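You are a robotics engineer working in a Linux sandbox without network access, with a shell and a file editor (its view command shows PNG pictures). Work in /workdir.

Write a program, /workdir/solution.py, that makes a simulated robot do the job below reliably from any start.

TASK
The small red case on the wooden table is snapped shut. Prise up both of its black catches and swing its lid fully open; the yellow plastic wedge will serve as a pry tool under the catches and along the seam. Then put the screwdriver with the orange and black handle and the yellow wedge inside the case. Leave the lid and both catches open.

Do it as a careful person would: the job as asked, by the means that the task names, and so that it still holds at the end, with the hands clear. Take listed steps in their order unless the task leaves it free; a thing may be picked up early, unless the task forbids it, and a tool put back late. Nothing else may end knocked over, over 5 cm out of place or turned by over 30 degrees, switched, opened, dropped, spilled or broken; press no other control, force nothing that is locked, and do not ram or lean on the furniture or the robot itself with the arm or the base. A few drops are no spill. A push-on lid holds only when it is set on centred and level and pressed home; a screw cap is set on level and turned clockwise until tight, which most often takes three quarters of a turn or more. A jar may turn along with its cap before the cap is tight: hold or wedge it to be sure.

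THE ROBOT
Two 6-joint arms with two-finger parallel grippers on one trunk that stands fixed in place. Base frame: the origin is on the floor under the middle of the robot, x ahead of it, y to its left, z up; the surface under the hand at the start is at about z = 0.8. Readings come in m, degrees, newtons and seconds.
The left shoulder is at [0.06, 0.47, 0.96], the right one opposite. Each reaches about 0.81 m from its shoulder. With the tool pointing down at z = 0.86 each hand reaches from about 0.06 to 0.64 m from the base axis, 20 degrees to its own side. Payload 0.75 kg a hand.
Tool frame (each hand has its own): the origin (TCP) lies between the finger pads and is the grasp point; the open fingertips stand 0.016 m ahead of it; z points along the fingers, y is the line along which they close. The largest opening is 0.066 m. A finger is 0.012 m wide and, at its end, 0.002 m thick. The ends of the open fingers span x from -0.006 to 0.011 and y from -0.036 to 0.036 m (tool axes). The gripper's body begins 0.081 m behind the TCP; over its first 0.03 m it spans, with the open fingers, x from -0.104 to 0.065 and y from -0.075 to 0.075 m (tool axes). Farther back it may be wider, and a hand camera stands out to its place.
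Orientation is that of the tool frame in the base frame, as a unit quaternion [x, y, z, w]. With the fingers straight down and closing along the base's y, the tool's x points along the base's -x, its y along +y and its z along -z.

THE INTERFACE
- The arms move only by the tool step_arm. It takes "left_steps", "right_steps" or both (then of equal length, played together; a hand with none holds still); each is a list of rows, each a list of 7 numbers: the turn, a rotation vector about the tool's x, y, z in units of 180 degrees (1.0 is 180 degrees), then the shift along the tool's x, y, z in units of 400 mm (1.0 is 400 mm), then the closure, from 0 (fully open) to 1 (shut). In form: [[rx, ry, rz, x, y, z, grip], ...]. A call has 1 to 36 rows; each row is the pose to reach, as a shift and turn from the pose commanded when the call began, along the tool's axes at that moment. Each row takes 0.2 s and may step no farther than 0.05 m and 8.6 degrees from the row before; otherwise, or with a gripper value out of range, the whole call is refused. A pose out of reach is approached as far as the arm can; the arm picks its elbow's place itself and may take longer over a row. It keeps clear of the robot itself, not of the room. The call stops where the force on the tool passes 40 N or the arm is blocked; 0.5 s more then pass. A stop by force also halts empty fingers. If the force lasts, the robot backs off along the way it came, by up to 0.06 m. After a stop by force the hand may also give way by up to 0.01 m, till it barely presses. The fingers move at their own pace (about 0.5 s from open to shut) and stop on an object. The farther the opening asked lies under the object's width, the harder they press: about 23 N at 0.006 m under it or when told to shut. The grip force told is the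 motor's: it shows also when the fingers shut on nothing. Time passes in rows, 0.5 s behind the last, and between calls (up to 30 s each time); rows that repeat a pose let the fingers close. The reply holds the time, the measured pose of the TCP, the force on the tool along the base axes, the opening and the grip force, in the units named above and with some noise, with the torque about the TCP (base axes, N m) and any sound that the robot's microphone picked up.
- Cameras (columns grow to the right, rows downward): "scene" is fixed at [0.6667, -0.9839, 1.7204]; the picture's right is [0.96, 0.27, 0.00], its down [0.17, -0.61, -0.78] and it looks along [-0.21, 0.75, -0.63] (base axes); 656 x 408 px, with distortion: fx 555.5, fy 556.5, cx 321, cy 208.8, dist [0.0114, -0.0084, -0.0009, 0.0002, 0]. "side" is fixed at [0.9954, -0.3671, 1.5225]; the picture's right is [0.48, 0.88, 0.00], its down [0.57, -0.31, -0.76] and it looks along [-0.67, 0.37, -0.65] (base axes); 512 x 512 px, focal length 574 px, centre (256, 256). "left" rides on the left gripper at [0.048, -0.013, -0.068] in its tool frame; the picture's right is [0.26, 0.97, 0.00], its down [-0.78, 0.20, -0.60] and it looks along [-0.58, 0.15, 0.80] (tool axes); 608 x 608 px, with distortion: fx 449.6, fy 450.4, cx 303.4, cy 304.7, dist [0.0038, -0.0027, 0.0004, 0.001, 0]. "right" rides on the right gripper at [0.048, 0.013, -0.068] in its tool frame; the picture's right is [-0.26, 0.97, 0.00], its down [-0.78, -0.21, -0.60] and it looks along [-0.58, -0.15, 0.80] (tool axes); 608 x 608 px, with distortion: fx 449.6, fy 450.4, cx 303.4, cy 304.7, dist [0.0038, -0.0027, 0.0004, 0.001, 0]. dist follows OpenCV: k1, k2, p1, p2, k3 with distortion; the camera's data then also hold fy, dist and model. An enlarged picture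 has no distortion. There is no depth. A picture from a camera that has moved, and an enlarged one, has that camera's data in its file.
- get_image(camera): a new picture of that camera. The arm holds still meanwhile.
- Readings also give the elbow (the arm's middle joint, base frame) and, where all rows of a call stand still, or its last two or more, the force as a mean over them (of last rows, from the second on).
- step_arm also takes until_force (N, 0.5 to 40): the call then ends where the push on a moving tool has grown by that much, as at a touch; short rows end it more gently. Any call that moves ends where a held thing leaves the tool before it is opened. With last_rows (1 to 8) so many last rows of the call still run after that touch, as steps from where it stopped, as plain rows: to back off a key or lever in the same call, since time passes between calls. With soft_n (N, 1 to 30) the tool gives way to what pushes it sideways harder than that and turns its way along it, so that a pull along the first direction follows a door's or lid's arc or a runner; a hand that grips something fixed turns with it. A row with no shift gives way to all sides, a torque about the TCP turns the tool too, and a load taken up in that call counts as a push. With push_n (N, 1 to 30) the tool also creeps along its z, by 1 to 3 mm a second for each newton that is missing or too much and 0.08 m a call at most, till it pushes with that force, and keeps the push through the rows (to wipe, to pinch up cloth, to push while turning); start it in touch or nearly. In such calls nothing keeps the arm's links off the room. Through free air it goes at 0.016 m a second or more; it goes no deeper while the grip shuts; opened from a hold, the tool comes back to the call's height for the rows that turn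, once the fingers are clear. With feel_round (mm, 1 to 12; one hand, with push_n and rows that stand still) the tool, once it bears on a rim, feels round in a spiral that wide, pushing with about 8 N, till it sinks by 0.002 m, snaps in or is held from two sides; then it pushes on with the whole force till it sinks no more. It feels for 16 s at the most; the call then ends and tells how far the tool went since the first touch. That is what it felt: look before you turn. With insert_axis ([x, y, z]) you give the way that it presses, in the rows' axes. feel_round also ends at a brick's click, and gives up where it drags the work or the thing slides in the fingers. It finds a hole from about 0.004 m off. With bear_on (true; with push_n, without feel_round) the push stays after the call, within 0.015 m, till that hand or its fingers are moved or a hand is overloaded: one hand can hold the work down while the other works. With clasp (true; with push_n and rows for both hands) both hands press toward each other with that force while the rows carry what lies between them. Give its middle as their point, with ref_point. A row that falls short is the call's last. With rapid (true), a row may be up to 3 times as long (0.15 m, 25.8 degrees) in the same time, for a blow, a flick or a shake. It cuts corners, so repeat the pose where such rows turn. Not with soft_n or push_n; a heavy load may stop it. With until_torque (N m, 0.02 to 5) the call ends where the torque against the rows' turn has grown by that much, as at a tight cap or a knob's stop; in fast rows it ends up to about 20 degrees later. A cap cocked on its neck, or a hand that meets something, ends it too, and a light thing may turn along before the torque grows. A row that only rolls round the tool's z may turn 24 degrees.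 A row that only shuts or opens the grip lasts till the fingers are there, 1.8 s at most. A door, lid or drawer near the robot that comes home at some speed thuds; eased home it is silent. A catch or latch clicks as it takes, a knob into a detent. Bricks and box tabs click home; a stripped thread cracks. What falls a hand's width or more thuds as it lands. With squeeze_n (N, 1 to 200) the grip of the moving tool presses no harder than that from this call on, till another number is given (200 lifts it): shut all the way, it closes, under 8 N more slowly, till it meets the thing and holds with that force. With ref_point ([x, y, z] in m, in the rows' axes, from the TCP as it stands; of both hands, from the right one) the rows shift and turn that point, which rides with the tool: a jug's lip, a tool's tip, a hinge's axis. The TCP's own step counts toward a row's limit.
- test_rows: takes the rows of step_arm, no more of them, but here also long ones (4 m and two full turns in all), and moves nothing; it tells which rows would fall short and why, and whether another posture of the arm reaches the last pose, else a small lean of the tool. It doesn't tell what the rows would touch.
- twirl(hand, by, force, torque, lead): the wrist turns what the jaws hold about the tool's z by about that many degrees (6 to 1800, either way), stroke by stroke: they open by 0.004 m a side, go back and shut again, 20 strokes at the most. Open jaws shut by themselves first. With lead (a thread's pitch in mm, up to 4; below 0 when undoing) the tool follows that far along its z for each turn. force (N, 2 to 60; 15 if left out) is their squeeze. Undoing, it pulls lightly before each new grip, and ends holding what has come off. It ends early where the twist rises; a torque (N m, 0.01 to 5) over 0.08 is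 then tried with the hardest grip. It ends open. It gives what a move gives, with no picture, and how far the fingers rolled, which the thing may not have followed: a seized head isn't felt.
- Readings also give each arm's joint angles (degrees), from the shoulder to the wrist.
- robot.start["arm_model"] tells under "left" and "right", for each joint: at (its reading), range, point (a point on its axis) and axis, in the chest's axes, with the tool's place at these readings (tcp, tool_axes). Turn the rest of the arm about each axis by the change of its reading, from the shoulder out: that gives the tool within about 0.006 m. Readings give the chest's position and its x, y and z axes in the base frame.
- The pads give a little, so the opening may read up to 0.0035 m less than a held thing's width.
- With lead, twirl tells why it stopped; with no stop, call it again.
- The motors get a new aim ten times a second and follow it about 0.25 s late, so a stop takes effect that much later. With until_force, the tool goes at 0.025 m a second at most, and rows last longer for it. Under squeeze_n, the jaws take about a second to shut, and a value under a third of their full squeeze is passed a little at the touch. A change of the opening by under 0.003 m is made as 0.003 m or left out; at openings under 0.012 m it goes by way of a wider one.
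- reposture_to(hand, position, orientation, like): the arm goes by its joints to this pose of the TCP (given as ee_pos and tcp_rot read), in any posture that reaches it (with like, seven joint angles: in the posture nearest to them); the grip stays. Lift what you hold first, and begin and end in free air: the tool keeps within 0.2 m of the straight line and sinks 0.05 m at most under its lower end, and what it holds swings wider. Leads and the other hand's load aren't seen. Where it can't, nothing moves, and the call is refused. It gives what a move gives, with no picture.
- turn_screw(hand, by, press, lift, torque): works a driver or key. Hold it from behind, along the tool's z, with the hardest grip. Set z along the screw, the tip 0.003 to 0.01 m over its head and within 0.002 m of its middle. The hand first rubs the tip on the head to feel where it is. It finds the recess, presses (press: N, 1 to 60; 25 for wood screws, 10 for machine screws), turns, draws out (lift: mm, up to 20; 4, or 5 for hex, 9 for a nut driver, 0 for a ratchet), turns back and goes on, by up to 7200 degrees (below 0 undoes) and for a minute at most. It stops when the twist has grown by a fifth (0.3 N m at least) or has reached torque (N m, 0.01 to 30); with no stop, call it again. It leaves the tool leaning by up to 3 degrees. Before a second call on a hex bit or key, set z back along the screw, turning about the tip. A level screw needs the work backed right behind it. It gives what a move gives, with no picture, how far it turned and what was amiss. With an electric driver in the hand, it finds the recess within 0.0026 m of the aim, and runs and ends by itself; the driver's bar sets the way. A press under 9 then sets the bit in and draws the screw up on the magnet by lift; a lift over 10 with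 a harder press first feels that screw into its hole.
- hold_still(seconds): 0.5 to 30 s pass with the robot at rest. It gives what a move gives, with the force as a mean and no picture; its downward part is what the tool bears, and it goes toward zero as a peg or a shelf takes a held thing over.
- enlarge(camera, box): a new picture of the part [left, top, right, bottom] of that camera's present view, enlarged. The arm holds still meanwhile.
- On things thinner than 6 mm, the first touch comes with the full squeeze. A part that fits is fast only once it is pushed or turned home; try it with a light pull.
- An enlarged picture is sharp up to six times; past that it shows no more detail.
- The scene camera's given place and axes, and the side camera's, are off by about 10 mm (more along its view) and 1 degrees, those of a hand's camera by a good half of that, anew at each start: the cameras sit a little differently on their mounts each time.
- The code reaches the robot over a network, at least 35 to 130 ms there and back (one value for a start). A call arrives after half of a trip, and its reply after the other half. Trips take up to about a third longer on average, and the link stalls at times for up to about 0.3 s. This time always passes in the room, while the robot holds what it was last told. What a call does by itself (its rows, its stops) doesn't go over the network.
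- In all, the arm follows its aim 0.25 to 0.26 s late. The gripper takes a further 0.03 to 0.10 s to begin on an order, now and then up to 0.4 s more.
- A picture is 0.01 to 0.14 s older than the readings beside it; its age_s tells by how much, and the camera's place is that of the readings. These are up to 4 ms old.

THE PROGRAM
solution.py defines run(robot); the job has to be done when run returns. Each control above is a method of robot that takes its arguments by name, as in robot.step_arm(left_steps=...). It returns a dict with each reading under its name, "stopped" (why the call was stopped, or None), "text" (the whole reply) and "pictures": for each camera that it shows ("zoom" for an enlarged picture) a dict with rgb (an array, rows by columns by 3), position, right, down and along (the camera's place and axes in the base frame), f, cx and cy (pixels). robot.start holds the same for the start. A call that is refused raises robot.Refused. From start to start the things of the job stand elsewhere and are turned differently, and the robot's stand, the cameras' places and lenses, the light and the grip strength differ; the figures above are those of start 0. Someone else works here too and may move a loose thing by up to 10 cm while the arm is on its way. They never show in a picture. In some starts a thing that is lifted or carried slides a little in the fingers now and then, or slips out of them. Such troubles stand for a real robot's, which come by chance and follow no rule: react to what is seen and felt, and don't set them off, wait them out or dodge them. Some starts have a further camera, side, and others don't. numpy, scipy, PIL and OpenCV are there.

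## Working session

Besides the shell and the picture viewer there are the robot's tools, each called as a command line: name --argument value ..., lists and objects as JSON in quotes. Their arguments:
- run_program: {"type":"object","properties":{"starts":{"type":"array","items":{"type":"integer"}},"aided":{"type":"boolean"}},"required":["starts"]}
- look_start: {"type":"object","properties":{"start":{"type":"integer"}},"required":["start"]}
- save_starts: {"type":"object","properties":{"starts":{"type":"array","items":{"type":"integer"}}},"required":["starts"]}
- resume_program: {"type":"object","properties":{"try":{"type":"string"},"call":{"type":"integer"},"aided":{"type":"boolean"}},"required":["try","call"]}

Start 0 reads:
time: 0.0
left_ee_pos: [0.2669, 0.1146, 1.1401]
left_tcp_rot: [0.0, 1.0, 0.005, -0.002]
left_wrist_force: [0.4, 0.0, 0.1]
left_moment: [-0.02, -0.03, -0.04]
left_opening: 0.0661
left_gripper_force: 0.1
left_joint angles: [59.8, 14.5, 0.0, 55.2, 0.0, 111.1, 59.7]
left_elbow: [0.127, 0.3552, 1.2361]
right_ee_pos: [0.2637, -0.1209, 1.1408]
right_tcp_rot: [0.0, 1.0, -0.005, -0.004]
right_wrist_force: [0.5, 1.2, -0.1]
right_moment: [0.04, 0.02, -0.02]
right_opening: 0.0661
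right_gripper_force: 0.0
right_joint angles: [59.7, 12.8, 0.0, 57.6, 0.1, 110.4, 59.7]
right_elbow: [0.1228, -0.3631, 1.239]
chest position: [-0.0001, 0.0001, 0.9599]
chest axes: [[1.0, 0.0, 0.0], [0.0, 1.0, 0.0], [0.0, 0.0, 1.0]]
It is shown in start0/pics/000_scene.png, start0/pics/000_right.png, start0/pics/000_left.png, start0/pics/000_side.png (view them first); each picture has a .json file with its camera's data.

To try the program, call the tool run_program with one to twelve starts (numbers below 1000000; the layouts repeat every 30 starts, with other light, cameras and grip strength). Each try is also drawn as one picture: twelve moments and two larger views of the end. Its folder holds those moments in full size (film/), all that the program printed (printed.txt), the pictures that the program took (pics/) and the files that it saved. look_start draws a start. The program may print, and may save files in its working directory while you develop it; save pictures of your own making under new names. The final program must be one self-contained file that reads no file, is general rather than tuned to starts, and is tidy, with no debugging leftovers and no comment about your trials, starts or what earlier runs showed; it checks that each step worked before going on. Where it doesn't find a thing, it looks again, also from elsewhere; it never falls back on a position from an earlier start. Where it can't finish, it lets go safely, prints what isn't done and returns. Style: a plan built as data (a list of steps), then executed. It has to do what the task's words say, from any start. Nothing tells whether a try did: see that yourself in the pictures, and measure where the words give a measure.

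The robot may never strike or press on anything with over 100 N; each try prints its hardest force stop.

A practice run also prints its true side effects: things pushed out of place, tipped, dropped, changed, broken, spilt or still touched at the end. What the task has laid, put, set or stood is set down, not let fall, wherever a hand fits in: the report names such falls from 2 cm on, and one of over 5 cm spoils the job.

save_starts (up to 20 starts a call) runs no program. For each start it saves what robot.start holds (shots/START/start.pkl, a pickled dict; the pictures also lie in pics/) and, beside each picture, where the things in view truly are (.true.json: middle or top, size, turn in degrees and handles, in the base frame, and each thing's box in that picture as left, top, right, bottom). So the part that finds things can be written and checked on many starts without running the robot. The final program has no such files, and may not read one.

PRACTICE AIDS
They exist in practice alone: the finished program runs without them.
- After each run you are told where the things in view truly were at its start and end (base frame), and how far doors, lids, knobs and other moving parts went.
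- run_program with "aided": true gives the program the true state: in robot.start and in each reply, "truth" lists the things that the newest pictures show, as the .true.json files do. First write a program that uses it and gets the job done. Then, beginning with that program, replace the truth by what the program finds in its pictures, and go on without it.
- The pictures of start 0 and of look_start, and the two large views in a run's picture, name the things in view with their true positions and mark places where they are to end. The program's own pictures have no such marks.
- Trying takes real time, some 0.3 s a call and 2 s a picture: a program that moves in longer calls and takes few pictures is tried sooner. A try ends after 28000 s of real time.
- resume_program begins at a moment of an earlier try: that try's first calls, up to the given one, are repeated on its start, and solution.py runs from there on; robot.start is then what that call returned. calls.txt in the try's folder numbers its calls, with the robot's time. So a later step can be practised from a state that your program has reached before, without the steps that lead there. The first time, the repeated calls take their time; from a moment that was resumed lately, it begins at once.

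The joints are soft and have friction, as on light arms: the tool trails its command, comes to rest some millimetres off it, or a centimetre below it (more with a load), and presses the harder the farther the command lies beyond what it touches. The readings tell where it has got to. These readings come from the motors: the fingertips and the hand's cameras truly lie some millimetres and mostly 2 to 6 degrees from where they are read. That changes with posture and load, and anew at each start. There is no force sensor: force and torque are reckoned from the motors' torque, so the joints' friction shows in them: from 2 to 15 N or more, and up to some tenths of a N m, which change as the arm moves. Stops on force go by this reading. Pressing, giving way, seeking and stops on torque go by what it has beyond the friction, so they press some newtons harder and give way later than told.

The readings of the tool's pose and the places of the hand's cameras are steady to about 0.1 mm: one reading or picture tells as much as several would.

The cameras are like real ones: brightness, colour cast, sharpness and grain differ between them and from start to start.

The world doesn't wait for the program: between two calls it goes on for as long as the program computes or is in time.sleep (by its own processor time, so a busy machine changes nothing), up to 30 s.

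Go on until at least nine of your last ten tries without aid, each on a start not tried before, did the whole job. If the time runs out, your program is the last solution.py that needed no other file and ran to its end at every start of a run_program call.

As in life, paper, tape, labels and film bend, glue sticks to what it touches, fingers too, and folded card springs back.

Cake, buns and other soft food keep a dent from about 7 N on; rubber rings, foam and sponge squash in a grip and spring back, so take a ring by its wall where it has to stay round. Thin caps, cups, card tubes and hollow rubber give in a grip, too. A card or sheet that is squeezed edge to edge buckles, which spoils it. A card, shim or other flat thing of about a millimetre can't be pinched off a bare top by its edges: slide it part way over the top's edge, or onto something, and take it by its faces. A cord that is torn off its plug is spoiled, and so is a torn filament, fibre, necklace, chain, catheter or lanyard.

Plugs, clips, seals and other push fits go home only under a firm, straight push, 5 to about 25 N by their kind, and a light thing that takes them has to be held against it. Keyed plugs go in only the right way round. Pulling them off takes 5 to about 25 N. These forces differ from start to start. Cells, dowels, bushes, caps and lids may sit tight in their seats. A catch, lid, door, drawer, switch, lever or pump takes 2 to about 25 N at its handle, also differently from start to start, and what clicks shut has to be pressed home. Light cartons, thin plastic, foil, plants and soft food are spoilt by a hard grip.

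```bash
cd /workdir; ls -laR . | head -50; cat start0/pics/*.json; nproc; free -g; python3 -c "import cv2, scipy, numpy; print(cv2.__version__, scipy.__version__, numpy.__version__)"
```

```text
.:
total 16
drwxr-xr-x  4 agent agent 4096 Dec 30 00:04 .
drwxr-xr-x 22 root  root  4096 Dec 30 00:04 ..
drwxr-xr-x  2 agent agent 4096 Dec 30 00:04 pics
drwxr-xr-x  3 agent agent 4096 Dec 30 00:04 start0

./pics:
total 8
drwxr-xr-x 2 agent agent 4096 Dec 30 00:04 .
drwxr-xr-x 4 agent agent 4096 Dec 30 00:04 ..

./start0:
total 12
drwxr-xr-x 3 agent agent 4096 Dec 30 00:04 .
drwxr-xr-x 4 agent agent 4096 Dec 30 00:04 ..
drwxr-xr-x 2 agent agent 4096 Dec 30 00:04 pics

./start0/pics:
total 1692
drwxr-xr-x 2 agent agent   4096 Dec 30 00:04 .
drwxr-xr-x 3 agent agent   4096 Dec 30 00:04 ..
-rw-r--r-- 1 agent agent    274 Jan  1  1970 000_left.json
-rw-r--r-- 1 agent agent 425149 Jan  1  1970 000_left.png
-rw-r--r-- 1 agent agent    277 Jan  1  1970 000_right.json
-rw-r--r-- 1 agent agent 487377 Jan  1  1970 000_right.png
-rw-r--r-- 1 agent agent    277 Jan  1  1970 000_scene.json
-rw-r--r-- 1 agent agent 368174 Jan  1  1970 000_scene.png
-rw-r--r-- 1 agent agent    196 Jan  1  1970 000_side.json
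-rw-r--r-- 1 agent agent 425481 Jan  1  1970 000_side.png
{"position": [0.2195, 0.1009, 1.2074], "right": [-0.2555, 0.9667, 0.0119], "down": [0.779, 0.1987, 0.5947], "along": [0.5725, 0.1613, -0.8039], "f": 449.6, "cx": 303.4, "cy": 304.7, "fy": 450.4, "dist": [0.0038, -0.0027, 0.0004, 0.001, 0], "model": "radial", "age_s": 0.026}{"position": [0.2168, -0.1084, 1.2087], "right": [0.2555, 0.9667, -0.0112], "down": [0.7792, -0.199, 0.5943], "along": [0.5723, -0.1606, -0.8042], "f": 449.6, "cx": 303.4, "cy": 304.7, "fy": 450.4, "dist": [0.0038, -0.0027, 0.0004, 0.001, 0], "model": "radial", "age_s": 0.015}{"position": [0.6667, -0.9839, 1.7204], "right": [0.9621, 0.2729, 0.0], "down": [0.1724, -0.6079, -0.7751], "along": [-0.2115, 0.7456, -0.6319], "f": 555.5, "cx": 321.0, "cy": 208.8, "fy": 556.5, "dist": [0.0114, -0.0084, -0.0009, 0.0002, 0], "model": "radial", "age_s": 0.088}{"position": [0.9954, -0.3671, 1.5225], "right": [0.48, 0.8772, 0.0], "down": [0.5669, -0.3102, -0.7631], "along": [-0.6694, 0.3663, -0.6462], "f": 574.0, "cx": 256.0, "cy": 256.0, "age_s": 0.077}2
               total        used        free      shared  buff/cache   available
Mem:               3           0           3           0           0           3
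Swap:              0           0           0
4.12.0 1.16.1 2.3.5
```

View /workdir/start0/pics/000_scene.png

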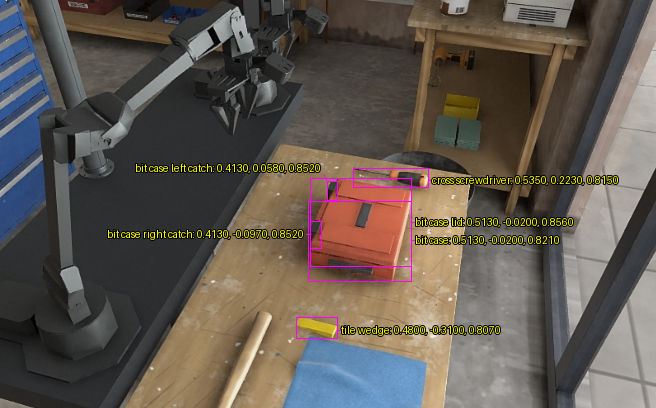

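View /workdir/start0/pics/000_right.png

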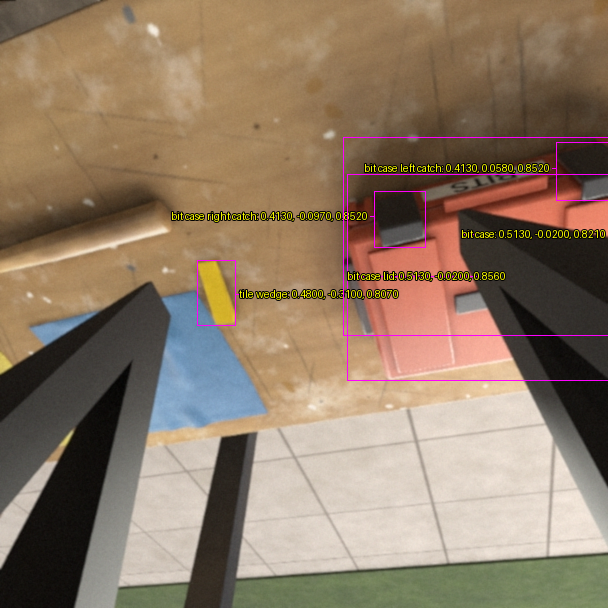

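View /workdir/start0/pics/000_left.png

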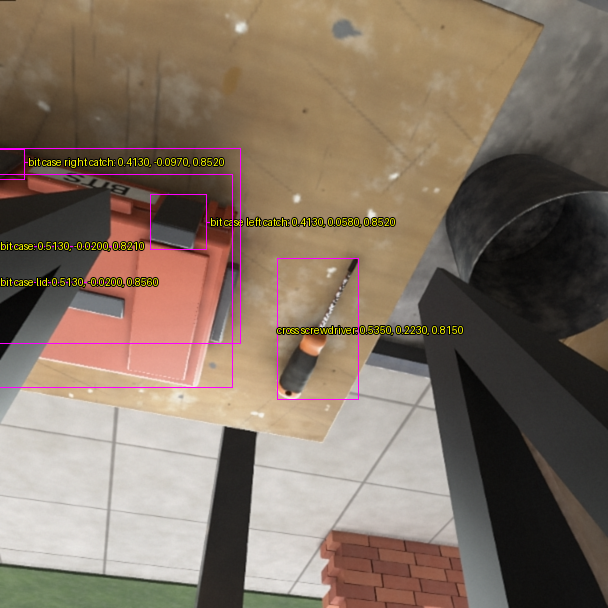

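View /workdir/start0/pics/000_side.png

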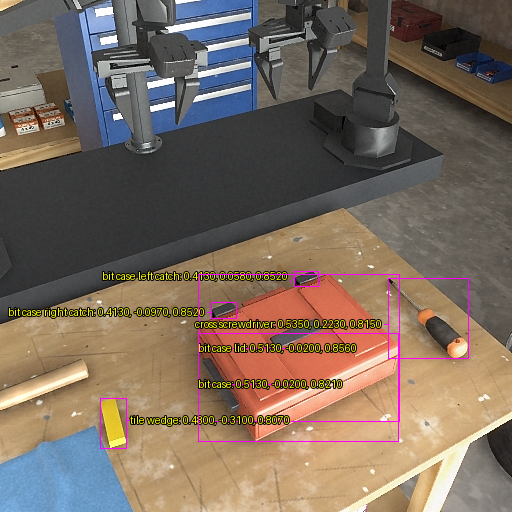

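save_starts --starts '[0,1,2,3,4,5,6,7,8,9,10,11,12,13,14,15,16,17,18,19]'

```text
shots/0: start.pkl, pics/000_scene.true.json, pics/000_right.true.json, pics/000_left.true.json, pics/000_side.true.json
shots/1: start.pkl, pics/000_scene.true.json, pics/000_right.true.json, pics/000_left.true.json, pics/000_side.true.json
shots/2: start.pkl, pics/000_scene.true.json, pics/000_right.true.json, pics/000_left.true.json, pics/000_side.true.json
shots/3: start.pkl, pics/000_scene.true.json, pics/000_right.true.json, pics/000_left.true.json, pics/000_side.true.json
shots/4: start.pkl, pics/000_scene.true.json, pics/000_right.true.json, pics/000_left.true.json, pics/000_side.true.json
shots/5: start.pkl, pics/000_scene.true.json, pics/000_right.true.json, pics/000_left.true.json, pics/000_side.true.json
shots/6: start.pkl, pics/000_scene.true.json, pics/000_right.true.json, pics/000_left.true.json, pics/000_side.true.json
shots/7: start.pkl, pics/000_scene.true.json, pics/000_right.true.json, pics/000_left.true.json, pics/000_side.true.json
shots/8: start.pkl, pics/000_scene.true.json, pics/000_right.true.json, pics/000_left.true.json, pics/000_side.true.json
shots/9: start.pkl, pics/000_scene.true.json, pics/000_right.true.json, pics/000_left.true.json, pics/000_side.true.json
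shots/10: start.pkl, pics/000_scene.true.json, pics/000_right.true.json, pics/000_left.true.json, pics/000_side.true.json
shots/11: start.pkl, pics/000_scene.true.json, pics/000_right.true.json, pics/000_left.true.json, pics/000_side.true.json
shots/12: start.pkl, pics/000_scene.true.json, pics/000_right.true.json, pics/000_left.true.json, pics/000_side.true.json
shots/13: start.pkl, pics/000_scene.true.json, pics/000_right.true.json, pics/000_left.true.json, pics/000_side.true.json
shots/14: start.pkl, pics/000_scene.true.json, pics/000_right.true.json, pics/000_left.true.json, pics/000_side.true.json
shots/15: start.pkl, pics/000_scene.true.json, pics/000_right.true.json, pics/000_left.true.json, pics/000_side.true.json
shots/16: start.pkl, pics/000_scene.true.json, pics/000_right.true.json, pics/000_left.true.json, pics/000_side.true.json
shots/17: start.pkl, pics/000_scene.true.json, pics/000_right.true.json, pics/000_left.true.json, pics/000_side.true.json
shots/18: start.pkl, pics/000_scene.true.json, pics/000_right.true.json, pics/000_left.true.json, pics/000_side.true.json
shots/19: start.pkl, pics/000_scene.true.json, pics/000_right.true.json, pics/000_left.true.json, pics/000_side.true.json
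```

```bash
cd /workdir; cat shots/0/pics/000_scene.true.json; echo; python3 -c "
import pickle
s=pickle.load(open('shots/0/start.pkl','rb'))
for k,v in s.items():
    if k=='pictures':
        for c,p in v.items(): print(c,{a:(b if a!='rgb' else b.shape) for a,b in p.items()})
    else: print(k,':',v)
"
```

```text
{"time_s": 0.0, "things": [{"name": "bit case left catch", "centre": [0.413, 0.058, 0.852], "handles": [[0.412, 0.057, 0.87]], "moves": "turns", "axis": [0.0, -1.0, 0.0], "pivot": [0.412, 0.058, 0.822], "now": -0.0, "shut_open": [0.0, 80.0], "box": [327, 181, 337, 200]}, {"name": "bit case right catch", "centre": [0.413, -0.097, 0.852], "handles": [[0.412, -0.098, 0.87]], "moves": "turns", "axis": [0.0, -1.0, 0.0], "pivot": [0.412, -0.097, 0.822], "now": -0.0, "shut_open": [0.0, 80.0], "box": [310, 221, 321, 248]}, {"name": "bit case lid", "centre": [0.513, -0.02, 0.856], "handles": [[0.418, -0.02, 0.854]], "moves": "turns", "axis": [0.0, 1.0, 0.0], "pivot": [0.611, -0.02, 0.843], "now": -0.0, "shut_open": [0.0, 105.0], "box": [310, 178, 411, 266]}, {"name": "cross screwdriver", "centre": [0.535, 0.223, 0.815], "size": [0.204, 0.034, 0.031], "yaw": 175.0, "tilt": 0, "foot_top_z": [0.8, 0.831], "handles": [[0.591, 0.218, 0.815]], "box": [353, 168, 428, 187]}, {"name": "tile wedge", "centre": [0.48, -0.31, 0.807], "size": [0.08, 0.022, 0.014], "yaw": -7.0, "tilt": 0, "foot_top_z": [0.8, 0.814], "box": [296, 317, 337, 338]}, {"name": "bit case", "centre": [0.513, -0.02, 0.821], "size": [0.278, 0.19, 0.042], "yaw": -90.0, "tilt": 0, "foot_top_z": [0.8, 0.842], "box": [308, 201, 411, 281]}]}
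stopped : None
text : time: 0.0
left_ee_pos: [0.2669, 0.1146, 1.1401]
left_tcp_rot: [0.0, 1.0, 0.005, -0.002]
left_wrist_force: [0.4, 0.0, 0.1]
left_moment: [-0.02, -0.03, -0.04]
left_opening: 0.0661
left_gripper_force: 0.1
left_joint angles: [59.8, 14.5, 0.0, 55.2, 0.0, 111.1, 59.7]
left_elbow: [0.127, 0.3552, 1.2361]
right_ee_pos: [0.2637, -0.1209, 1.1408]
right_tcp_rot: [0.0, 1.0, -0.005, -0.004]
right_wrist_force: [0.5, 1.2, -0.1]
right_moment: [0.04, 0.02, -0.02]
right_opening: 0.0661
right_gripper_force: 0.0
right_joint angles: [59.7, 12.8, 0.0, 57.6, 0.1, 110.4, 59.7]
right_elbow: [0.1228, -0.3631, 1.239]
chest position: [-0.0001, 0.0001, 0.9599]
chest axes: [[1.0, 0.0, 0.0], [0.0, 1.0, 0.0], [0.0, 0.0, 1.0]]
time : 0.0
left_ee_pos : [0.2669, 0.1146, 1.1401]
left_tcp_rot : [0.0, 1.0, 0.005, -0.002]
left_wrist_force : [0.4, 0.0, 0.1]
left_moment : [-0.02, -0.03, -0.04]
left_opening : 0.0661
left_gripper_force : 0.1
left_joint angles : [59.8, 14.5, 0.0, 55.2, 0.0, 111.1, 59.7]
left_elbow : [0.127, 0.3552, 1.2361]
right_ee_pos : [0.2637, -0.1209, 1.1408]
right_tcp_rot : [0.0, 1.0, -0.005, -0.004]
right_wrist_force : [0.5, 1.2, -0.1]
right_moment : [0.04, 0.02, -0.02]
right_opening : 0.0661
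right_gripper_force : 0.0
right_joint angles : [59.7, 12.8, 0.0, 57.6, 0.1, 110.4, 59.7]
right_elbow : [0.1228, -0.3631, 1.239]
chest position : [-0.0001, 0.0001, 0.9599]
chest axes : [[1.0, 0.0, 0.0], [0.0, 1.0, 0.0], [0.0, 0.0, 1.0]]
scene {'position': array([ 0.6667, -0.9839,  1.7204]), 'right': array([0.9621, 0.2729, 0.    ]), 'down': array([ 0.1724, -0.6079, -0.7751]), 'along': array([-0.2115,  0.7456, -0.6319]), 'f': 555.5, 'cx': 321.0, 'cy': 208.8, 'fy': 556.5, 'dist': array([ 0.0114, -0.0084, -0.0009,  0.0002,  0.    ]), 'model': 'radial', 'age_s': 0.088, 'rgb': (408, 656, 3)}
right {'position': array([ 0.2168, -0.1084,  1.2087]), 'right': array([ 0.2555,  0.9667, -0.0112]), 'down': array([ 0.7792, -0.199 ,  0.5943]), 'along': array([ 0.5723, -0.1606, -0.8042]), 'f': 449.6, 'cx': 303.4, 'cy': 304.7, 'fy': 450.4, 'dist': array([ 0.0038, -0.0027,  0.0004,  0.001 ,  0.    ]), 'model': 'radial', 'age_s': 0.015, 'rgb': (608, 608, 3)}
left {'position': array([0.2195, 0.1009, 1.2074]), 'right': array([-0.2555,  0.9667,  0.0119]), 'down': array([0.779 , 0.1987, 0.5947]), 'along': array([ 0.5725,  0.1613, -0.8039]), 'f': 449.6, 'cx': 303.4, 'cy': 304.7, 'fy': 450.4, 'dist': array([ 0.0038, -0.0027,  0.0004,  0.001 ,  0.    ]), 'model': 'radial', 'age_s': 0.026, 'rgb': (608, 608, 3)}
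side {'position': array([ 0.9954, -0.3671,  1.5225]), 'right': array([0.48  , 0.8772, 0.    ]), 'down': array([ 0.5669, -0.3102, -0.7631]), 'along': array([-0.6694,  0.3663, -0.6462]), 'f': 574.0, 'cx': 256.0, 'cy': 256.0, 'age_s': 0.077, 'rgb': (512, 512, 3)}
arm_model : {'left': {'at': [59.78, 14.46, 0.0, 55.21, 0.02, 111.05, 59.69], 'range': [[-175.0, 175.0], [-104.0, 70.0], [0.0, 0.0], [2.0, 178.0], [-175.0, 175.0], [-105.0, 126.0], [-175.0, 175.0]], 'point': [[0.06, 0.47, -0.0481], [0.06, 0.47, 0.0], [0.06, 0.47, 0.0], [0.1267, 0.3555, 0.2756], [0.2211, 0.1934, 0.3451], [0.2683, 0.1124, 0.3799], [0.2676, 0.1135, 0.2751]], 'axis': [[0.0, 0.0, -1.0], [0.8641, 0.5033, 0.0], [0.0, 0.0, 0.0], [0.8641, 0.5033, 0.0], [-0.472, 0.8103, -0.3474], [0.8642, 0.5032, -0.0004], [0.0067, -0.0107, 0.9999]], 'slides': [False, False, False, False, False, False, False], 'tcp': [0.2671, 0.1145, 0.1801], 'tool_axes': [[-1.0, 0.0008, 0.0059], [0.0009, 0.9999, 0.0107], [-0.0059, 0.0107, -0.9999]]}, 'right': {'at': [59.72, 12.77, 0.0, 57.55, 0.06, 110.39, 59.71], 'range': [[-175.0, 175.0], [-104.0, 70.0], [0.0, 0.0], [2.0, 178.0], [-175.0, 175.0], [-105.0, 126.0], [-175.0, 175.0]], 'point': [[0.06, -0.47, -0.048], [0.06, -0.47, 0.0], [0.06, -0.47, 0.0], [0.1227, -0.3626, 0.2794], [0.2177, -0.2, 0.3468], [0.2652, -0.1187, 0.3804], [0.2644, -0.1197, 0.2757]], 'axis': [[0.0, 0.0, 1.0], [-0.8636, 0.5042, 0.0], [0.0, 0.0, 0.0], [-0.8636, 0.5042, 0.0], [0.4748, 0.8131, 0.3367], [-0.8637, 0.5039, 0.001], [-0.0071, -0.0102, -0.9999]], 'slides': [False, False, False, False, False, False, False], 'tcp': [0.2638, -0.1207, 0.1807], 'tool_axes': [[-1.0, 0.0004, 0.0063], [0.0003, 0.9999, -0.0102], [-0.0063, -0.0102, -0.9999]]}}
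```

```bash
cd /workdir; mkdir -p dev; cat > dev/summ.py <<'E'
import pickle, json, numpy as np, cv2, glob, os
ims=[]
for i in range(20):
    s=pickle.load(open(f'shots/{i}/start.pkl','rb'))
    things={}
    for f in glob.glob(f'shots/{i}/pics/*.true.json'):
        for t in json.load(open(f))['things']: things[t['name']]=t
    print(i, list(s['pictures']), s['left_ee_pos'], s['right_ee_pos'], s['chest position'], s['pictures']['scene']['position'], s['pictures']['scene']['rgb'].shape, s['pictures']['left']['rgb'].shape)
    for n,t in things.items():
        print('    ',n,{k:v for k,v in t.items() if k not in('name','box','moves','now','tilt')})
    ims.append(cv2.resize(s['pictures']['scene']['rgb'],(656,408)))
for k in range(0,20,6):
    g=ims[k:k+6]
    while len(g)<6: g.append(np.zeros_like(ims[0]))
    cv2.imwrite(f'dev/m{k}.png',np.vstack([np.hstack(g[0:2]),np.hstack(g[2:4]),np.hstack(g[4:6])])[:,:,::-1])
E
python3 dev/summ.py
```

```text
0 ['scene', 'right', 'left', 'side'] [0.2669, 0.1146, 1.1401] [0.2637, -0.1209, 1.1408] [-0.0001, 0.0001, 0.9599] [ 0.6667 -0.9839  1.7204] (408, 656, 3) (608, 608, 3)
     bit case left catch {'centre': [0.413, 0.058, 0.852], 'handles': [[0.412, 0.057, 0.87]], 'axis': [0.0, -1.0, 0.0], 'pivot': [0.412, 0.058, 0.822], 'shut_open': [0.0, 80.0]}
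     bit case right catch {'centre': [0.413, -0.097, 0.852], 'handles': [[0.412, -0.098, 0.87]], 'axis': [0.0, -1.0, 0.0], 'pivot': [0.412, -0.097, 0.822], 'shut_open': [0.0, 80.0]}
     bit case lid {'centre': [0.513, -0.02, 0.856], 'handles': [[0.418, -0.02, 0.854]], 'axis': [0.0, 1.0, 0.0], 'pivot': [0.611, -0.02, 0.843], 'shut_open': [0.0, 105.0]}
     cross screwdriver {'centre': [0.535, 0.223, 0.815], 'size': [0.204, 0.034, 0.031], 'yaw': 175.0, 'foot_top_z': [0.8, 0.831], 'handles': [[0.591, 0.218, 0.815]]}
     tile wedge {'centre': [0.48, -0.31, 0.807], 'size': [0.08, 0.022, 0.014], 'yaw': -7.0, 'foot_top_z': [0.8, 0.814]}
     bit case {'centre': [0.513, -0.02, 0.821], 'size': [0.278, 0.19, 0.042], 'yaw': -90.0, 'foot_top_z': [0.8, 0.842]}
1 ['scene', 'right', 'left', 'side'] [0.2734, 0.0977, 1.1401] [0.268, -0.1111, 1.1403] [-0.0001, 0.0001, 0.9599] [0.9311 0.2176 1.5244] (408, 656, 3) (608, 608, 3)
     bit case left catch {'centre': [0.37, 0.074, 0.852], 'handles': [[0.369, 0.073, 0.87]], 'axis': [0.0, -1.0, 0.0], 'pivot': [0.369, 0.074, 0.822], 'shut_open': [0.0, 80.0]}
     bit case right catch {'centre': [0.37, -0.081, 0.852], 'handles': [[0.369, -0.082, 0.87]], 'axis': [0.0, -1.0, 0.0], 'pivot': [0.369, -0.081, 0.822], 'shut_open': [0.0, 80.0]}
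     bit case lid {'centre': [0.47, -0.004, 0.856], 'handles': [[0.375, -0.004, 0.854]], 'axis': [0.0, 1.0, 0.0], 'pivot': [0.568, -0.004, 0.843], 'shut_open': [0.0, 105.0]}
     cross screwdriver {'centre': [0.333, 0.174, 0.815], 'size': [0.204, 0.034, 0.031], 'yaw': 86.0, 'foot_top_z': [0.8, 0.831], 'handles': [[0.329, 0.118, 0.815]]}
     tile wedge {'centre': [0.38, -0.203, 0.807], 'size': [0.08, 0.022, 0.014], 'yaw': -136.0, 'foot_top_z': [0.8, 0.814]}
     bit case {'centre': [0.47, -0.004, 0.821], 'size': [0.278, 0.19, 0.042], 'yaw': -90.0, 'foot_top_z': [0.8, 0.842]}
2 ['scene', 'right', 'left', 'side'] [0.2647, 0.1185, 1.1409] [0.2826, -0.0654, 1.1401] [0.0002, 0.0001, 0.9598] [0.3963 0.733  1.524 ] (408, 656, 3) (608, 608, 3)
     bit case left catch {'centre': [0.42, 0.124, 0.852], 'handles': [[0.419, 0.123, 0.87]], 'axis': [0.0, -1.0, 0.0], 'pivot': [0.419, 0.124, 0.822], 'shut_open': [0.0, 80.0]}
     bit case right catch {'centre': [0.42, -0.031, 0.852], 'handles': [[0.419, -0.032, 0.87]], 'axis': [0.0, -1.0, 0.0], 'pivot': [0.419, -0.031, 0.822], 'shut_open': [0.0, 80.0]}
     bit case lid {'centre': [0.52, 0.046, 0.856], 'handles': [[0.425, 0.046, 0.854]], 'axis': [0.0, 1.0, 0.0], 'pivot': [0.618, 0.046, 0.843], 'shut_open': [0.0, 105.0]}
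     cross screwdriver {'centre': [0.363, 0.267, 0.815], 'size': [0.204, 0.034, 0.031], 'yaw': 173.0, 'foot_top_z': [0.8, 0.831], 'handles': [[0.419, 0.26, 0.815]]}
     tile wedge {'centre': [0.576, -0.19, 0.807], 'size': [0.08, 0.022, 0.014], 'yaw': 63.0, 'foot_top_z': [0.8, 0.814]}
     bit case {'centre': [0.52, 0.046, 0.821], 'size': [0.278, 0.19, 0.042], 'yaw': -90.0, 'foot_top_z': [0.8, 0.842]}
3 ['scene', 'right', 'left', 'side'] [0.2836, 0.0635, 1.1399] [0.2937, -0.1984, 1.1655] [0.0001, 0.0, 0.9599] [ 0.994  -0.2799  1.5998] (408, 656, 3) (608, 608, 3)
     bit case left catch {'centre': [0.37, 0.018, 0.852], 'handles': [[0.369, 0.017, 0.87]], 'axis': [0.0, -1.0, 0.0], 'pivot': [0.369, 0.018, 0.822], 'shut_open': [0.0, 80.0]}
     bit case right catch {'centre': [0.37, -0.137, 0.852], 'handles': [[0.369, -0.138, 0.87]], 'axis': [0.0, -1.0, 0.0], 'pivot': [0.369, -0.137, 0.822], 'shut_open': [0.0, 80.0]}
     bit case lid {'centre': [0.47, -0.06, 0.856], 'handles': [[0.375, -0.06, 0.854]], 'axis': [0.0, 1.0, 0.0], 'pivot': [0.568, -0.06, 0.843], 'shut_open': [0.0, 105.0]}
     cross screwdriver {'centre': [0.336, 0.206, 0.815], 'size': [0.204, 0.034, 0.031], 'yaw': 59.0, 'foot_top_z': [0.8, 0.831], 'handles': [[0.307, 0.157, 0.815]]}
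     tile wedge {'centre': [0.442, -0.394, 0.807], 'size': [0.08, 0.022, 0.014], 'yaw': 83.0, 'foot_top_z': [0.8, 0.814]}
     bit case {'centre': [0.47, -0.06, 0.821], 'size': [0.278, 0.19, 0.042], 'yaw': -90.0, 'foot_top_z': [0.8, 0.842]}
4 ['scene', 'right', 'left', 'side'] [0.3972, 0.4706, 1.1381] [0.2862, -0.2091, 1.1415] [0.0001, 0.0001, 0.96] [0.3843 0.5878 1.8169] (408, 656, 3) (608, 608, 3)
     bit case left catch {'centre': [0.37, -0.034, 0.852], 'handles': [[0.369, -0.035, 0.87]], 'axis': [0.0, -1.0, 0.0], 'pivot': [0.369, -0.034, 0.822], 'shut_open': [0.0, 80.0]}
     bit case right catch {'centre': [0.37, -0.189, 0.852], 'handles': [[0.369, -0.19, 0.87]], 'axis': [0.0, -1.0, 0.0], 'pivot': [0.369, -0.189, 0.822], 'shut_open': [0.0, 80.0]}
     bit case lid {'centre': [0.47, -0.112, 0.856], 'handles': [[0.375, -0.112, 0.854]], 'axis': [0.0, 1.0, 0.0], 'pivot': [0.568, -0.112, 0.843], 'shut_open': [0.0, 105.0]}
     cross screwdriver {'centre': [0.283, 0.128, 0.815], 'size': [0.204, 0.034, 0.031], 'yaw': -68.0, 'foot_top_z': [0.8, 0.831], 'handles': [[0.262, 0.18, 0.815]]}
     tile wedge {'centre': [0.438, -0.432, 0.807], 'size': [0.08, 0.022, 0.014], 'yaw': 96.0, 'foot_top_z': [0.8, 0.814]}
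     bit case {'centre': [0.47, -0.112, 0.821], 'size': [0.278, 0.19, 0.042], 'yaw': -90.0, 'foot_top_z': [0.8, 0.842]}
5 ['scene', 'right', 'left', 'side'] [0.2934, 0.1988, 1.1415] [0.277, -0.088, 1.141] [-0.0001, -0.0, 0.96] [ 1.0317 -0.1558  1.4274] (408, 656, 3) (608, 608, 3)
     bit case left catch {'centre': [0.37, 0.12, 0.852], 'handles': [[0.369, 0.119, 0.87]], 'axis': [0.0, -1.0, 0.0], 'pivot': [0.369, 0.12, 0.822], 'shut_open': [0.0, 80.0]}
     bit case right catch {'centre': [0.37, -0.035, 0.852], 'handles': [[0.369, -0.036, 0.87]], 'axis': [0.0, -1.0, 0.0], 'pivot': [0.369, -0.035, 0.822], 'shut_open': [0.0, 80.0]}
     bit case lid {'centre': [0.47, 0.042, 0.856], 'handles': [[0.375, 0.042, 0.854]], 'axis': [0.0, 1.0, 0.0], 'pivot': [0.568, 0.042, 0.843], 'shut_open': [0.0, 105.0]}
     cross screwdriver {'centre': [0.509, 0.251, 0.815], 'size': [0.204, 0.034, 0.031], 'yaw': 15.0, 'foot_top_z': [0.8, 0.831], 'handles': [[0.454, 0.237, 0.815]]}
     tile wedge {'centre': [0.447, -0.154, 0.807], 'size': [0.08, 0.022, 0.014], 'yaw': -125.0, 'foot_top_z': [0.8, 0.814]}
     bit case {'centre': [0.47, 0.042, 0.821], 'size': [0.278, 0.19, 0.042], 'yaw': -90.0, 'foot_top_z': [0.8, 0.842]}
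6 ['scene', 'right', 'left', 'side'] [0.3096, 0.1735, 1.1409] [0.2795, -0.0782, 1.1404] [0.0001, 0.0002, 0.96] [ 0.5741 -0.5385  1.5535] (408, 656, 3) (608, 608, 3)
     bit case left catch {'centre': [0.37, 0.086, 0.852], 'handles': [[0.369, 0.086, 0.87]], 'axis': [0.0, -1.0, 0.0], 'pivot': [0.369, 0.086, 0.822], 'shut_open': [0.0, 80.0]}
     bit case right catch {'centre': [0.37, -0.069, 0.852], 'handles': [[0.369, -0.069, 0.87]], 'axis': [0.0, -1.0, 0.0], 'pivot': [0.369, -0.069, 0.822], 'shut_open': [0.0, 80.0]}
     bit case lid {'centre': [0.47, 0.008, 0.856], 'handles': [[0.375, 0.008, 0.854]], 'axis': [0.0, 1.0, 0.0], 'pivot': [0.568, 0.008, 0.843], 'shut_open': [0.0, 105.0]}
     cross screwdriver {'centre': [0.327, 0.207, 0.815], 'size': [0.204, 0.034, 0.031], 'yaw': -16.0, 'foot_top_z': [0.8, 0.831], 'handles': [[0.273, 0.223, 0.815]]}
     tile wedge {'centre': [0.327, -0.179, 0.807], 'size': [0.08, 0.022, 0.014], 'yaw': 116.0, 'foot_top_z': [0.8, 0.814]}
     bit case {'centre': [0.47, 0.008, 0.821], 'size': [0.278, 0.19, 0.042], 'yaw': -90.0, 'foot_top_z': [0.8, 0.842]}
7 ['scene', 'right', 'left', 'side'] [0.2704, 0.1055, 1.1411] [0.2589, -0.1299, 1.1413] [0.0, 0.0001, 0.9599] [0.7451 0.5404 1.4896] (408, 656, 3) (608, 608, 3)
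     bit case left catch {'centre': [0.328, 0.058, 0.852], 'handles': [[0.327, 0.057, 0.87]], 'axis': [0.0, -1.0, 0.0], 'pivot': [0.327, 0.058, 0.822], 'shut_open': [0.0, 80.0]}
     bit case right catch {'centre': [0.328, -0.097, 0.852], 'handles': [[0.327, -0.098, 0.87]], 'axis': [0.0, -1.0, 0.0], 'pivot': [0.327, -0.097, 0.822], 'shut_open': [0.0, 80.0]}
     bit case lid {'centre': [0.428, -0.02, 0.856], 'handles': [[0.333, -0.02, 0.854]], 'axis': [0.0, 1.0, 0.0], 'pivot': [0.526, -0.02, 0.843], 'shut_open': [0.0, 105.0]}
     cross screwdriver {'centre': [0.298, 0.225, 0.815], 'size': [0.204, 0.034, 0.031], 'yaw': -153.0, 'foot_top_z': [0.8, 0.831], 'handles': [[0.348, 0.251, 0.815]]}
     tile wedge {'centre': [0.271, -0.165, 0.807], 'size': [0.08, 0.022, 0.014], 'yaw': -37.0, 'foot_top_z': [0.8, 0.814]}
     bit case {'centre': [0.428, -0.02, 0.821], 'size': [0.278, 0.19, 0.042], 'yaw': -90.0, 'foot_top_z': [0.8, 0.842]}
8 ['scene', 'right', 'left', 'side'] [0.2657, 0.1169, 1.1416] [0.274, -0.095, 1.1407] [0.0002, -0.0002, 0.9599] [0.6043 0.6078 1.5952] (408, 656, 3) (608, 608, 3)
     bit case left catch {'centre': [0.37, 0.086, 0.852], 'handles': [[0.369, 0.085, 0.87]], 'axis': [0.0, -1.0, 0.0], 'pivot': [0.369, 0.086, 0.822], 'shut_open': [0.0, 80.0]}
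     bit case right catch {'centre': [0.37, -0.069, 0.852], 'handles': [[0.369, -0.07, 0.87]], 'axis': [0.0, -1.0, 0.0], 'pivot': [0.369, -0.069, 0.822], 'shut_open': [0.0, 80.0]}
     bit case lid {'centre': [0.47, 0.008, 0.856], 'handles': [[0.375, 0.008, 0.854]], 'axis': [0.0, 1.0, 0.0], 'pivot': [0.568, 0.008, 0.843], 'shut_open': [0.0, 105.0]}
     cross screwdriver {'centre': [0.544, 0.256, 0.815], 'size': [0.204, 0.034, 0.031], 'yaw': -13.0, 'foot_top_z': [0.8, 0.831], 'handles': [[0.489, 0.269, 0.815]]}
     tile wedge {'centre': [0.436, -0.245, 0.807], 'size': [0.08, 0.022, 0.014], 'yaw': 44.0, 'foot_top_z': [0.8, 0.814]}
     bit case {'centre': [0.47, 0.008, 0.821], 'size': [0.278, 0.19, 0.042], 'yaw': -90.0, 'foot_top_z': [0.8, 0.842]}
9 ['scene', 'right', 'left', 'side'] [0.2778, 0.0841, 1.1405] [0.3019, -0.1855, 1.1411] [-0.0, 0.0, 0.9601] [0.3045 0.7909 2.0124] (408, 656, 3) (608, 608, 3)
     bit case left catch {'centre': [0.357, 0.058, 0.852], 'handles': [[0.356, 0.057, 0.87]], 'axis': [0.0, -1.0, 0.0], 'pivot': [0.356, 0.058, 0.822], 'shut_open': [0.0, 80.0]}
     bit case right catch {'centre': [0.357, -0.097, 0.852], 'handles': [[0.356, -0.098, 0.87]], 'axis': [0.0, -1.0, 0.0], 'pivot': [0.356, -0.097, 0.822], 'shut_open': [0.0, 80.0]}
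     bit case lid {'centre': [0.457, -0.02, 0.856], 'handles': [[0.362, -0.02, 0.854]], 'axis': [0.0, 1.0, 0.0], 'pivot': [0.555, -0.02, 0.843], 'shut_open': [0.0, 105.0]}
     cross screwdriver {'centre': [0.327, 0.238, 0.815], 'size': [0.204, 0.034, 0.031], 'yaw': 134.0, 'foot_top_z': [0.8, 0.831], 'handles': [[0.366, 0.197, 0.815]]}
     tile wedge {'centre': [0.522, -0.283, 0.807], 'size': [0.08, 0.022, 0.014], 'yaw': -177.0, 'foot_top_z': [0.8, 0.814]}
     bit case {'centre': [0.457, -0.02, 0.821], 'size': [0.278, 0.19, 0.042], 'yaw': -90.0, 'foot_top_z': [0.8, 0.842]}
10 ['scene', 'right', 'left', 'side'] [0.2597, 0.1305, 1.1411] [0.2728, -0.0991, 1.1407] [0.0, 0.0001, 0.9602] [0.9768 0.1307 1.6175] (408, 656, 3) (608, 608, 3)
     bit case left catch {'centre': [0.37, 0.119, 0.852], 'handles': [[0.369, 0.118, 0.87]], 'axis': [0.0, -1.0, 0.0], 'pivot': [0.369, 0.119, 0.822], 'shut_open': [0.0, 80.0]}
     bit case right catch {'centre': [0.37, -0.036, 0.852], 'handles': [[0.369, -0.037, 0.87]], 'axis': [0.0, -1.0, 0.0], 'pivot': [0.369, -0.036, 0.822], 'shut_open': [0.0, 80.0]}
     bit case lid {'centre': [0.47, 0.041, 0.856], 'handles': [[0.375, 0.041, 0.854]], 'axis': [0.0, 1.0, 0.0], 'pivot': [0.568, 0.041, 0.843], 'shut_open': [0.0, 105.0]}
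     cross screwdriver {'centre': [0.553, 0.254, 0.815], 'size': [0.204, 0.034, 0.031], 'yaw': -13.0, 'foot_top_z': [0.8, 0.831], 'handles': [[0.498, 0.267, 0.815]]}
     tile wedge {'centre': [0.466, -0.207, 0.807], 'size': [0.08, 0.022, 0.014], 'yaw': -77.0, 'foot_top_z': [0.8, 0.814]}
     bit case {'centre': [0.47, 0.041, 0.821], 'size': [0.278, 0.19, 0.042], 'yaw': -90.0, 'foot_top_z': [0.8, 0.842]}
11 ['scene', 'right', 'left', 'side'] [0.2633, 0.1228, 1.1404] [0.2754, -0.0931, 1.1407] [0.0001, -0.0002, 0.9601] [0.4831 0.9079 1.8297] (408, 656, 3) (608, 608, 3)
     bit case left catch {'centre': [0.42, 0.105, 0.852], 'handles': [[0.419, 0.104, 0.87]], 'axis': [0.0, -1.0, 0.0], 'pivot': [0.419, 0.105, 0.822], 'shut_open': [0.0, 80.0]}
     bit case right catch {'centre': [0.42, -0.05, 0.852], 'handles': [[0.419, -0.051, 0.87]], 'axis': [0.0, -1.0, 0.0], 'pivot': [0.419, -0.05, 0.822], 'shut_open': [0.0, 80.0]}
     bit case lid {'centre': [0.52, 0.027, 0.856], 'handles': [[0.425, 0.027, 0.854]], 'axis': [0.0, 1.0, 0.0], 'pivot': [0.618, 0.027, 0.843], 'shut_open': [0.0, 105.0]}
     cross screwdriver {'centre': [0.47, 0.276, 0.815], 'size': [0.204, 0.034, 0.031], 'yaw': 170.0, 'foot_top_z': [0.8, 0.831], 'handles': [[0.526, 0.266, 0.815]]}
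     tile wedge {'centre': [0.313, -0.158, 0.807], 'size': [0.08, 0.022, 0.014], 'yaw': 125.0, 'foot_top_z': [0.8, 0.814]}
     bit case {'centre': [0.52, 0.027, 0.821], 'size': [0.278, 0.19, 0.042], 'yaw': -90.0, 'foot_top_z': [0.8, 0.842]}
12 ['scene', 'right', 'left', 'side'] [0.3063, 0.1803, 1.1717] [0.2777, -0.0837, 1.1408] [0.0001, 0.0001, 0.9601] [0.9921 0.2668 1.4964] (408, 656, 3) (608, 608, 3)
     bit case left catch {'centre': [0.37, 0.097, 0.852], 'handles': [[0.369, 0.096, 0.87]], 'axis': [0.0, -1.0, 0.0], 'pivot': [0.369, 0.097, 0.822], 'shut_open': [0.0, 80.0]}
     bit case right catch {'centre': [0.37, -0.058, 0.852], 'handles': [[0.369, -0.059, 0.87]], 'axis': [0.0, -1.0, 0.0], 'pivot': [0.369, -0.058, 0.822], 'shut_open': [0.0, 80.0]}
     bit case lid {'centre': [0.47, 0.019, 0.856], 'handles': [[0.375, 0.019, 0.854]], 'axis': [0.0, 1.0, 0.0], 'pivot': [0.568, 0.019, 0.843], 'shut_open': [0.0, 105.0]}
     cross screwdriver {'centre': [0.491, 0.276, 0.815], 'size': [0.204, 0.034, 0.031], 'yaw': 10.0, 'foot_top_z': [0.8, 0.831], 'handles': [[0.435, 0.266, 0.815]]}
     tile wedge {'centre': [0.351, -0.203, 0.807], 'size': [0.08, 0.022, 0.014], 'yaw': 50.0, 'foot_top_z': [0.8, 0.814]}
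     bit case {'centre': [0.47, 0.019, 0.821], 'size': [0.278, 0.19, 0.042], 'yaw': -90.0, 'foot_top_z': [0.8, 0.842]}
13 ['scene', 'right', 'left', 'side'] [0.26, 0.1291, 1.1409] [0.2714, -0.104, 1.1621] [-0.0, 0.0002, 0.96] [ 0.4829 -0.5273  1.6618] (408, 656, 3) (608, 608, 3)
     bit case left catch {'centre': [0.411, 0.058, 0.852], 'handles': [[0.41, 0.057, 0.87]], 'axis': [0.0, -1.0, 0.0], 'pivot': [0.41, 0.058, 0.822], 'shut_open': [0.0, 80.0]}
     bit case right catch {'centre': [0.411, -0.097, 0.852], 'handles': [[0.41, -0.098, 0.87]], 'axis': [0.0, -1.0, 0.0], 'pivot': [0.41, -0.097, 0.822], 'shut_open': [0.0, 80.0]}
     bit case lid {'centre': [0.511, -0.02, 0.856], 'handles': [[0.416, -0.02, 0.854]], 'axis': [0.0, 1.0, 0.0], 'pivot': [0.609, -0.02, 0.843], 'shut_open': [0.0, 105.0]}
     cross screwdriver {'centre': [0.436, 0.237, 0.815], 'size': [0.204, 0.034, 0.031], 'yaw': -142.0, 'foot_top_z': [0.8, 0.831], 'handles': [[0.481, 0.272, 0.815]]}
     tile wedge {'centre': [0.555, -0.199, 0.807], 'size': [0.08, 0.022, 0.014], 'yaw': -9.0, 'foot_top_z': [0.8, 0.814]}
     bit case {'centre': [0.511, -0.02, 0.821], 'size': [0.278, 0.19, 0.042], 'yaw': -90.0, 'foot_top_z': [0.8, 0.842]}
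14 ['scene', 'right', 'left', 'side'] [0.3088, 0.1746, 1.1625] [0.2742, -0.0964, 1.1406] [-0.0, -0.0002, 0.96] [ 0.3846 -0.7     1.5037] (408, 656, 3) (608, 608, 3)
     bit case left catch {'centre': [0.37, 0.096, 0.852], 'handles': [[0.369, 0.095, 0.87]], 'axis': [0.0, -1.0, 0.0], 'pivot': [0.369, 0.096, 0.822], 'shut_open': [0.0, 80.0]}
     bit case right catch {'centre': [0.37, -0.059, 0.852], 'handles': [[0.369, -0.06, 0.87]], 'axis': [0.0, -1.0, 0.0], 'pivot': [0.369, -0.059, 0.822], 'shut_open': [0.0, 80.0]}
     bit case lid {'centre': [0.47, 0.018, 0.856], 'handles': [[0.375, 0.018, 0.854]], 'axis': [0.0, 1.0, 0.0], 'pivot': [0.568, 0.018, 0.843], 'shut_open': [0.0, 105.0]}
     cross screwdriver {'centre': [0.33, 0.252, 0.815], 'size': [0.204, 0.034, 0.031], 'yaw': -158.0, 'foot_top_z': [0.8, 0.831], 'handles': [[0.382, 0.273, 0.815]]}
     tile wedge {'centre': [0.513, -0.233, 0.807], 'size': [0.08, 0.022, 0.014], 'yaw': 16.0, 'foot_top_z': [0.8, 0.814]}
     bit case {'centre': [0.47, 0.018, 0.821], 'size': [0.278, 0.19, 0.042], 'yaw': -90.0, 'foot_top_z': [0.8, 0.842]}
15 ['scene', 'right', 'left', 'side'] [0.2693, 0.1078, 1.1406] [0.2754, -0.0919, 1.1406] [0.0, 0.0001, 0.96] [ 0.2189 -0.5367  1.6215] (408, 656, 3) (608, 608, 3)
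     bit case left catch {'centre': [0.37, 0.073, 0.852], 'handles': [[0.369, 0.073, 0.87]], 'axis': [0.0, -1.0, 0.0], 'pivot': [0.369, 0.073, 0.822], 'shut_open': [0.0, 80.0]}
     bit case right catch {'centre': [0.37, -0.082, 0.852], 'handles': [[0.369, -0.082, 0.87]], 'axis': [0.0, -1.0, 0.0], 'pivot': [0.369, -0.082, 0.822], 'shut_open': [0.0, 80.0]}
     bit case lid {'centre': [0.47, -0.005, 0.856], 'handles': [[0.375, -0.005, 0.854]], 'axis': [0.0, 1.0, 0.0], 'pivot': [0.568, -0.005, 0.843], 'shut_open': [0.0, 105.0]}
     cross screwdriver {'centre': [0.44, 0.236, 0.815], 'size': [0.204, 0.034, 0.031], 'yaw': -169.0, 'foot_top_z': [0.8, 0.831], 'handles': [[0.495, 0.247, 0.815]]}
     tile wedge {'centre': [0.329, -0.252, 0.807], 'size': [0.08, 0.022, 0.014], 'yaw': 170.0, 'foot_top_z': [0.8, 0.814]}
     bit case {'centre': [0.47, -0.005, 0.821], 'size': [0.278, 0.19, 0.042], 'yaw': -90.0, 'foot_top_z': [0.8, 0.842]}
16 ['scene', 'right', 'left', 'side'] [0.2687, 0.1097, 1.1402] [0.2622, -0.1241, 1.1409] [0.0001, -0.0001, 0.96] [ 1.0111 -0.3817  1.4532] (408, 656, 3) (608, 608, 3)
     bit case left catch {'centre': [0.421, 0.058, 0.852], 'handles': [[0.42, 0.057, 0.87]], 'axis': [0.0, -1.0, 0.0], 'pivot': [0.42, 0.058, 0.822], 'shut_open': [0.0, 80.0]}
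     bit case right catch {'centre': [0.421, -0.097, 0.852], 'handles': [[0.42, -0.098, 0.87]], 'axis': [0.0, -1.0, 0.0], 'pivot': [0.42, -0.097, 0.822], 'shut_open': [0.0, 80.0]}
     bit case lid {'centre': [0.521, -0.02, 0.856], 'handles': [[0.426, -0.02, 0.854]], 'axis': [0.0, 1.0, 0.0], 'pivot': [0.619, -0.02, 0.843], 'shut_open': [0.0, 105.0]}
     cross screwdriver {'centre': [0.605, 0.217, 0.815], 'size': [0.204, 0.034, 0.031], 'yaw': 162.0, 'foot_top_z': [0.8, 0.831], 'handles': [[0.659, 0.199, 0.815]]}
     tile wedge {'centre': [0.524, -0.202, 0.807], 'size': [0.08, 0.022, 0.014], 'yaw': 162.0, 'foot_top_z': [0.8, 0.814]}
     bit case {'centre': [0.521, -0.02, 0.821], 'size': [0.278, 0.19, 0.042], 'yaw': -90.0, 'foot_top_z': [0.8, 0.842]}
17 ['scene', 'right', 'left', 'side'] [0.2737, 0.0977, 1.1403] [0.2717, -0.1017, 1.1402] [-0.0, 0.0, 0.9601] [0.9353 0.2161 1.5954] (408, 656, 3) (608, 608, 3)
     bit case left catch {'centre': [0.37, 0.091, 0.852], 'handles': [[0.369, 0.09, 0.87]], 'axis': [0.0, -1.0, 0.0], 'pivot': [0.369, 0.091, 0.822], 'shut_open': [0.0, 80.0]}
     bit case right catch {'centre': [0.37, -0.064, 0.852], 'handles': [[0.369, -0.065, 0.87]], 'axis': [0.0, -1.0, 0.0], 'pivot': [0.369, -0.064, 0.822], 'shut_open': [0.0, 80.0]}
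     bit case lid {'centre': [0.47, 0.013, 0.856], 'handles': [[0.375, 0.013, 0.854]], 'axis': [0.0, 1.0, 0.0], 'pivot': [0.568, 0.013, 0.843], 'shut_open': [0.0, 105.0]}
     cross screwdriver {'centre': [0.358, 0.252, 0.815], 'size': [0.204, 0.034, 0.031], 'yaw': 155.0, 'foot_top_z': [0.8, 0.831], 'handles': [[0.409, 0.228, 0.815]]}
     tile wedge {'centre': [0.489, -0.187, 0.807], 'size': [0.08, 0.022, 0.014], 'yaw': -114.0, 'foot_top_z': [0.8, 0.814]}
     bit case {'centre': [0.47, 0.013, 0.821], 'size': [0.278, 0.19, 0.042], 'yaw': -90.0, 'foot_top_z': [0.8, 0.842]}
18 ['scene', 'right', 'left', 'side'] [0.2687, 0.1099, 1.1412] [0.307, -0.1767, 1.1422] [0.0001, -0.0001, 0.9599] [0.7016 0.7731 1.8525] (408, 656, 3) (608, 608, 3)
     bit case left catch {'centre': [0.418, 0.058, 0.852], 'handles': [[0.417, 0.058, 0.87]], 'axis': [0.0, -1.0, 0.0], 'pivot': [0.417, 0.058, 0.822], 'shut_open': [0.0, 80.0]}
     bit case right catch {'centre': [0.418, -0.097, 0.852], 'handles': [[0.417, -0.097, 0.87]], 'axis': [0.0, -1.0, 0.0], 'pivot': [0.417, -0.097, 0.822], 'shut_open': [0.0, 80.0]}
     bit case lid {'centre': [0.518, -0.02, 0.856], 'handles': [[0.423, -0.02, 0.854]], 'axis': [0.0, 1.0, 0.0], 'pivot': [0.616, -0.02, 0.843], 'shut_open': [0.0, 105.0]}
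     cross screwdriver {'centre': [0.338, 0.216, 0.815], 'size': [0.204, 0.034, 0.031], 'yaw': -134.0, 'foot_top_z': [0.8, 0.831], 'handles': [[0.377, 0.257, 0.815]]}
     tile wedge {'centre': [0.316, -0.258, 0.807], 'size': [0.08, 0.022, 0.014], 'yaw': -59.0, 'foot_top_z': [0.8, 0.814]}
     bit case {'centre': [0.518, -0.02, 0.821], 'size': [0.278, 0.19, 0.042], 'yaw': -90.0, 'foot_top_z': [0.8, 0.842]}
19 ['scene', 'right', 'left', 'side'] [0.3971, 0.4707, 1.1381] [0.3047, -0.1816, 1.1413] [-0.0001, -0.0002, 0.96] [0.4597 0.6069 1.7718] (408, 656, 3) (608, 608, 3)
     bit case left catch {'centre': [0.322, 0.008, 0.852], 'handles': [[0.321, 0.007, 0.87]], 'axis': [0.0, -1.0, 0.0], 'pivot': [0.321, 0.008, 0.822], 'shut_open': [0.0, 80.0]}
     bit case right catch {'centre': [0.322, -0.147, 0.852], 'handles': [[0.321, -0.148, 0.87]], 'axis': [0.0, -1.0, 0.0], 'pivot': [0.321, -0.147, 0.822], 'shut_open': [0.0, 80.0]}
     bit case lid {'centre': [0.422, -0.07, 0.856], 'handles': [[0.327, -0.07, 0.854]], 'axis': [0.0, 1.0, 0.0], 'pivot': [0.52, -0.07, 0.843], 'shut_open': [0.0, 105.0]}
     cross screwdriver {'centre': [0.416, 0.209, 0.815], 'size': [0.204, 0.034, 0.031], 'yaw': -166.0, 'foot_top_z': [0.8, 0.831], 'handles': [[0.471, 0.222, 0.815]]}
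     tile wedge {'centre': [0.254, -0.194, 0.807], 'size': [0.08, 0.022, 0.014], 'yaw': -163.0, 'foot_top_z': [0.8, 0.814]}
     bit case {'centre': [0.422, -0.07, 0.821], 'size': [0.278, 0.19, 0.042], 'yaw': -90.0, 'foot_top_z': [0.8, 0.842]}
```

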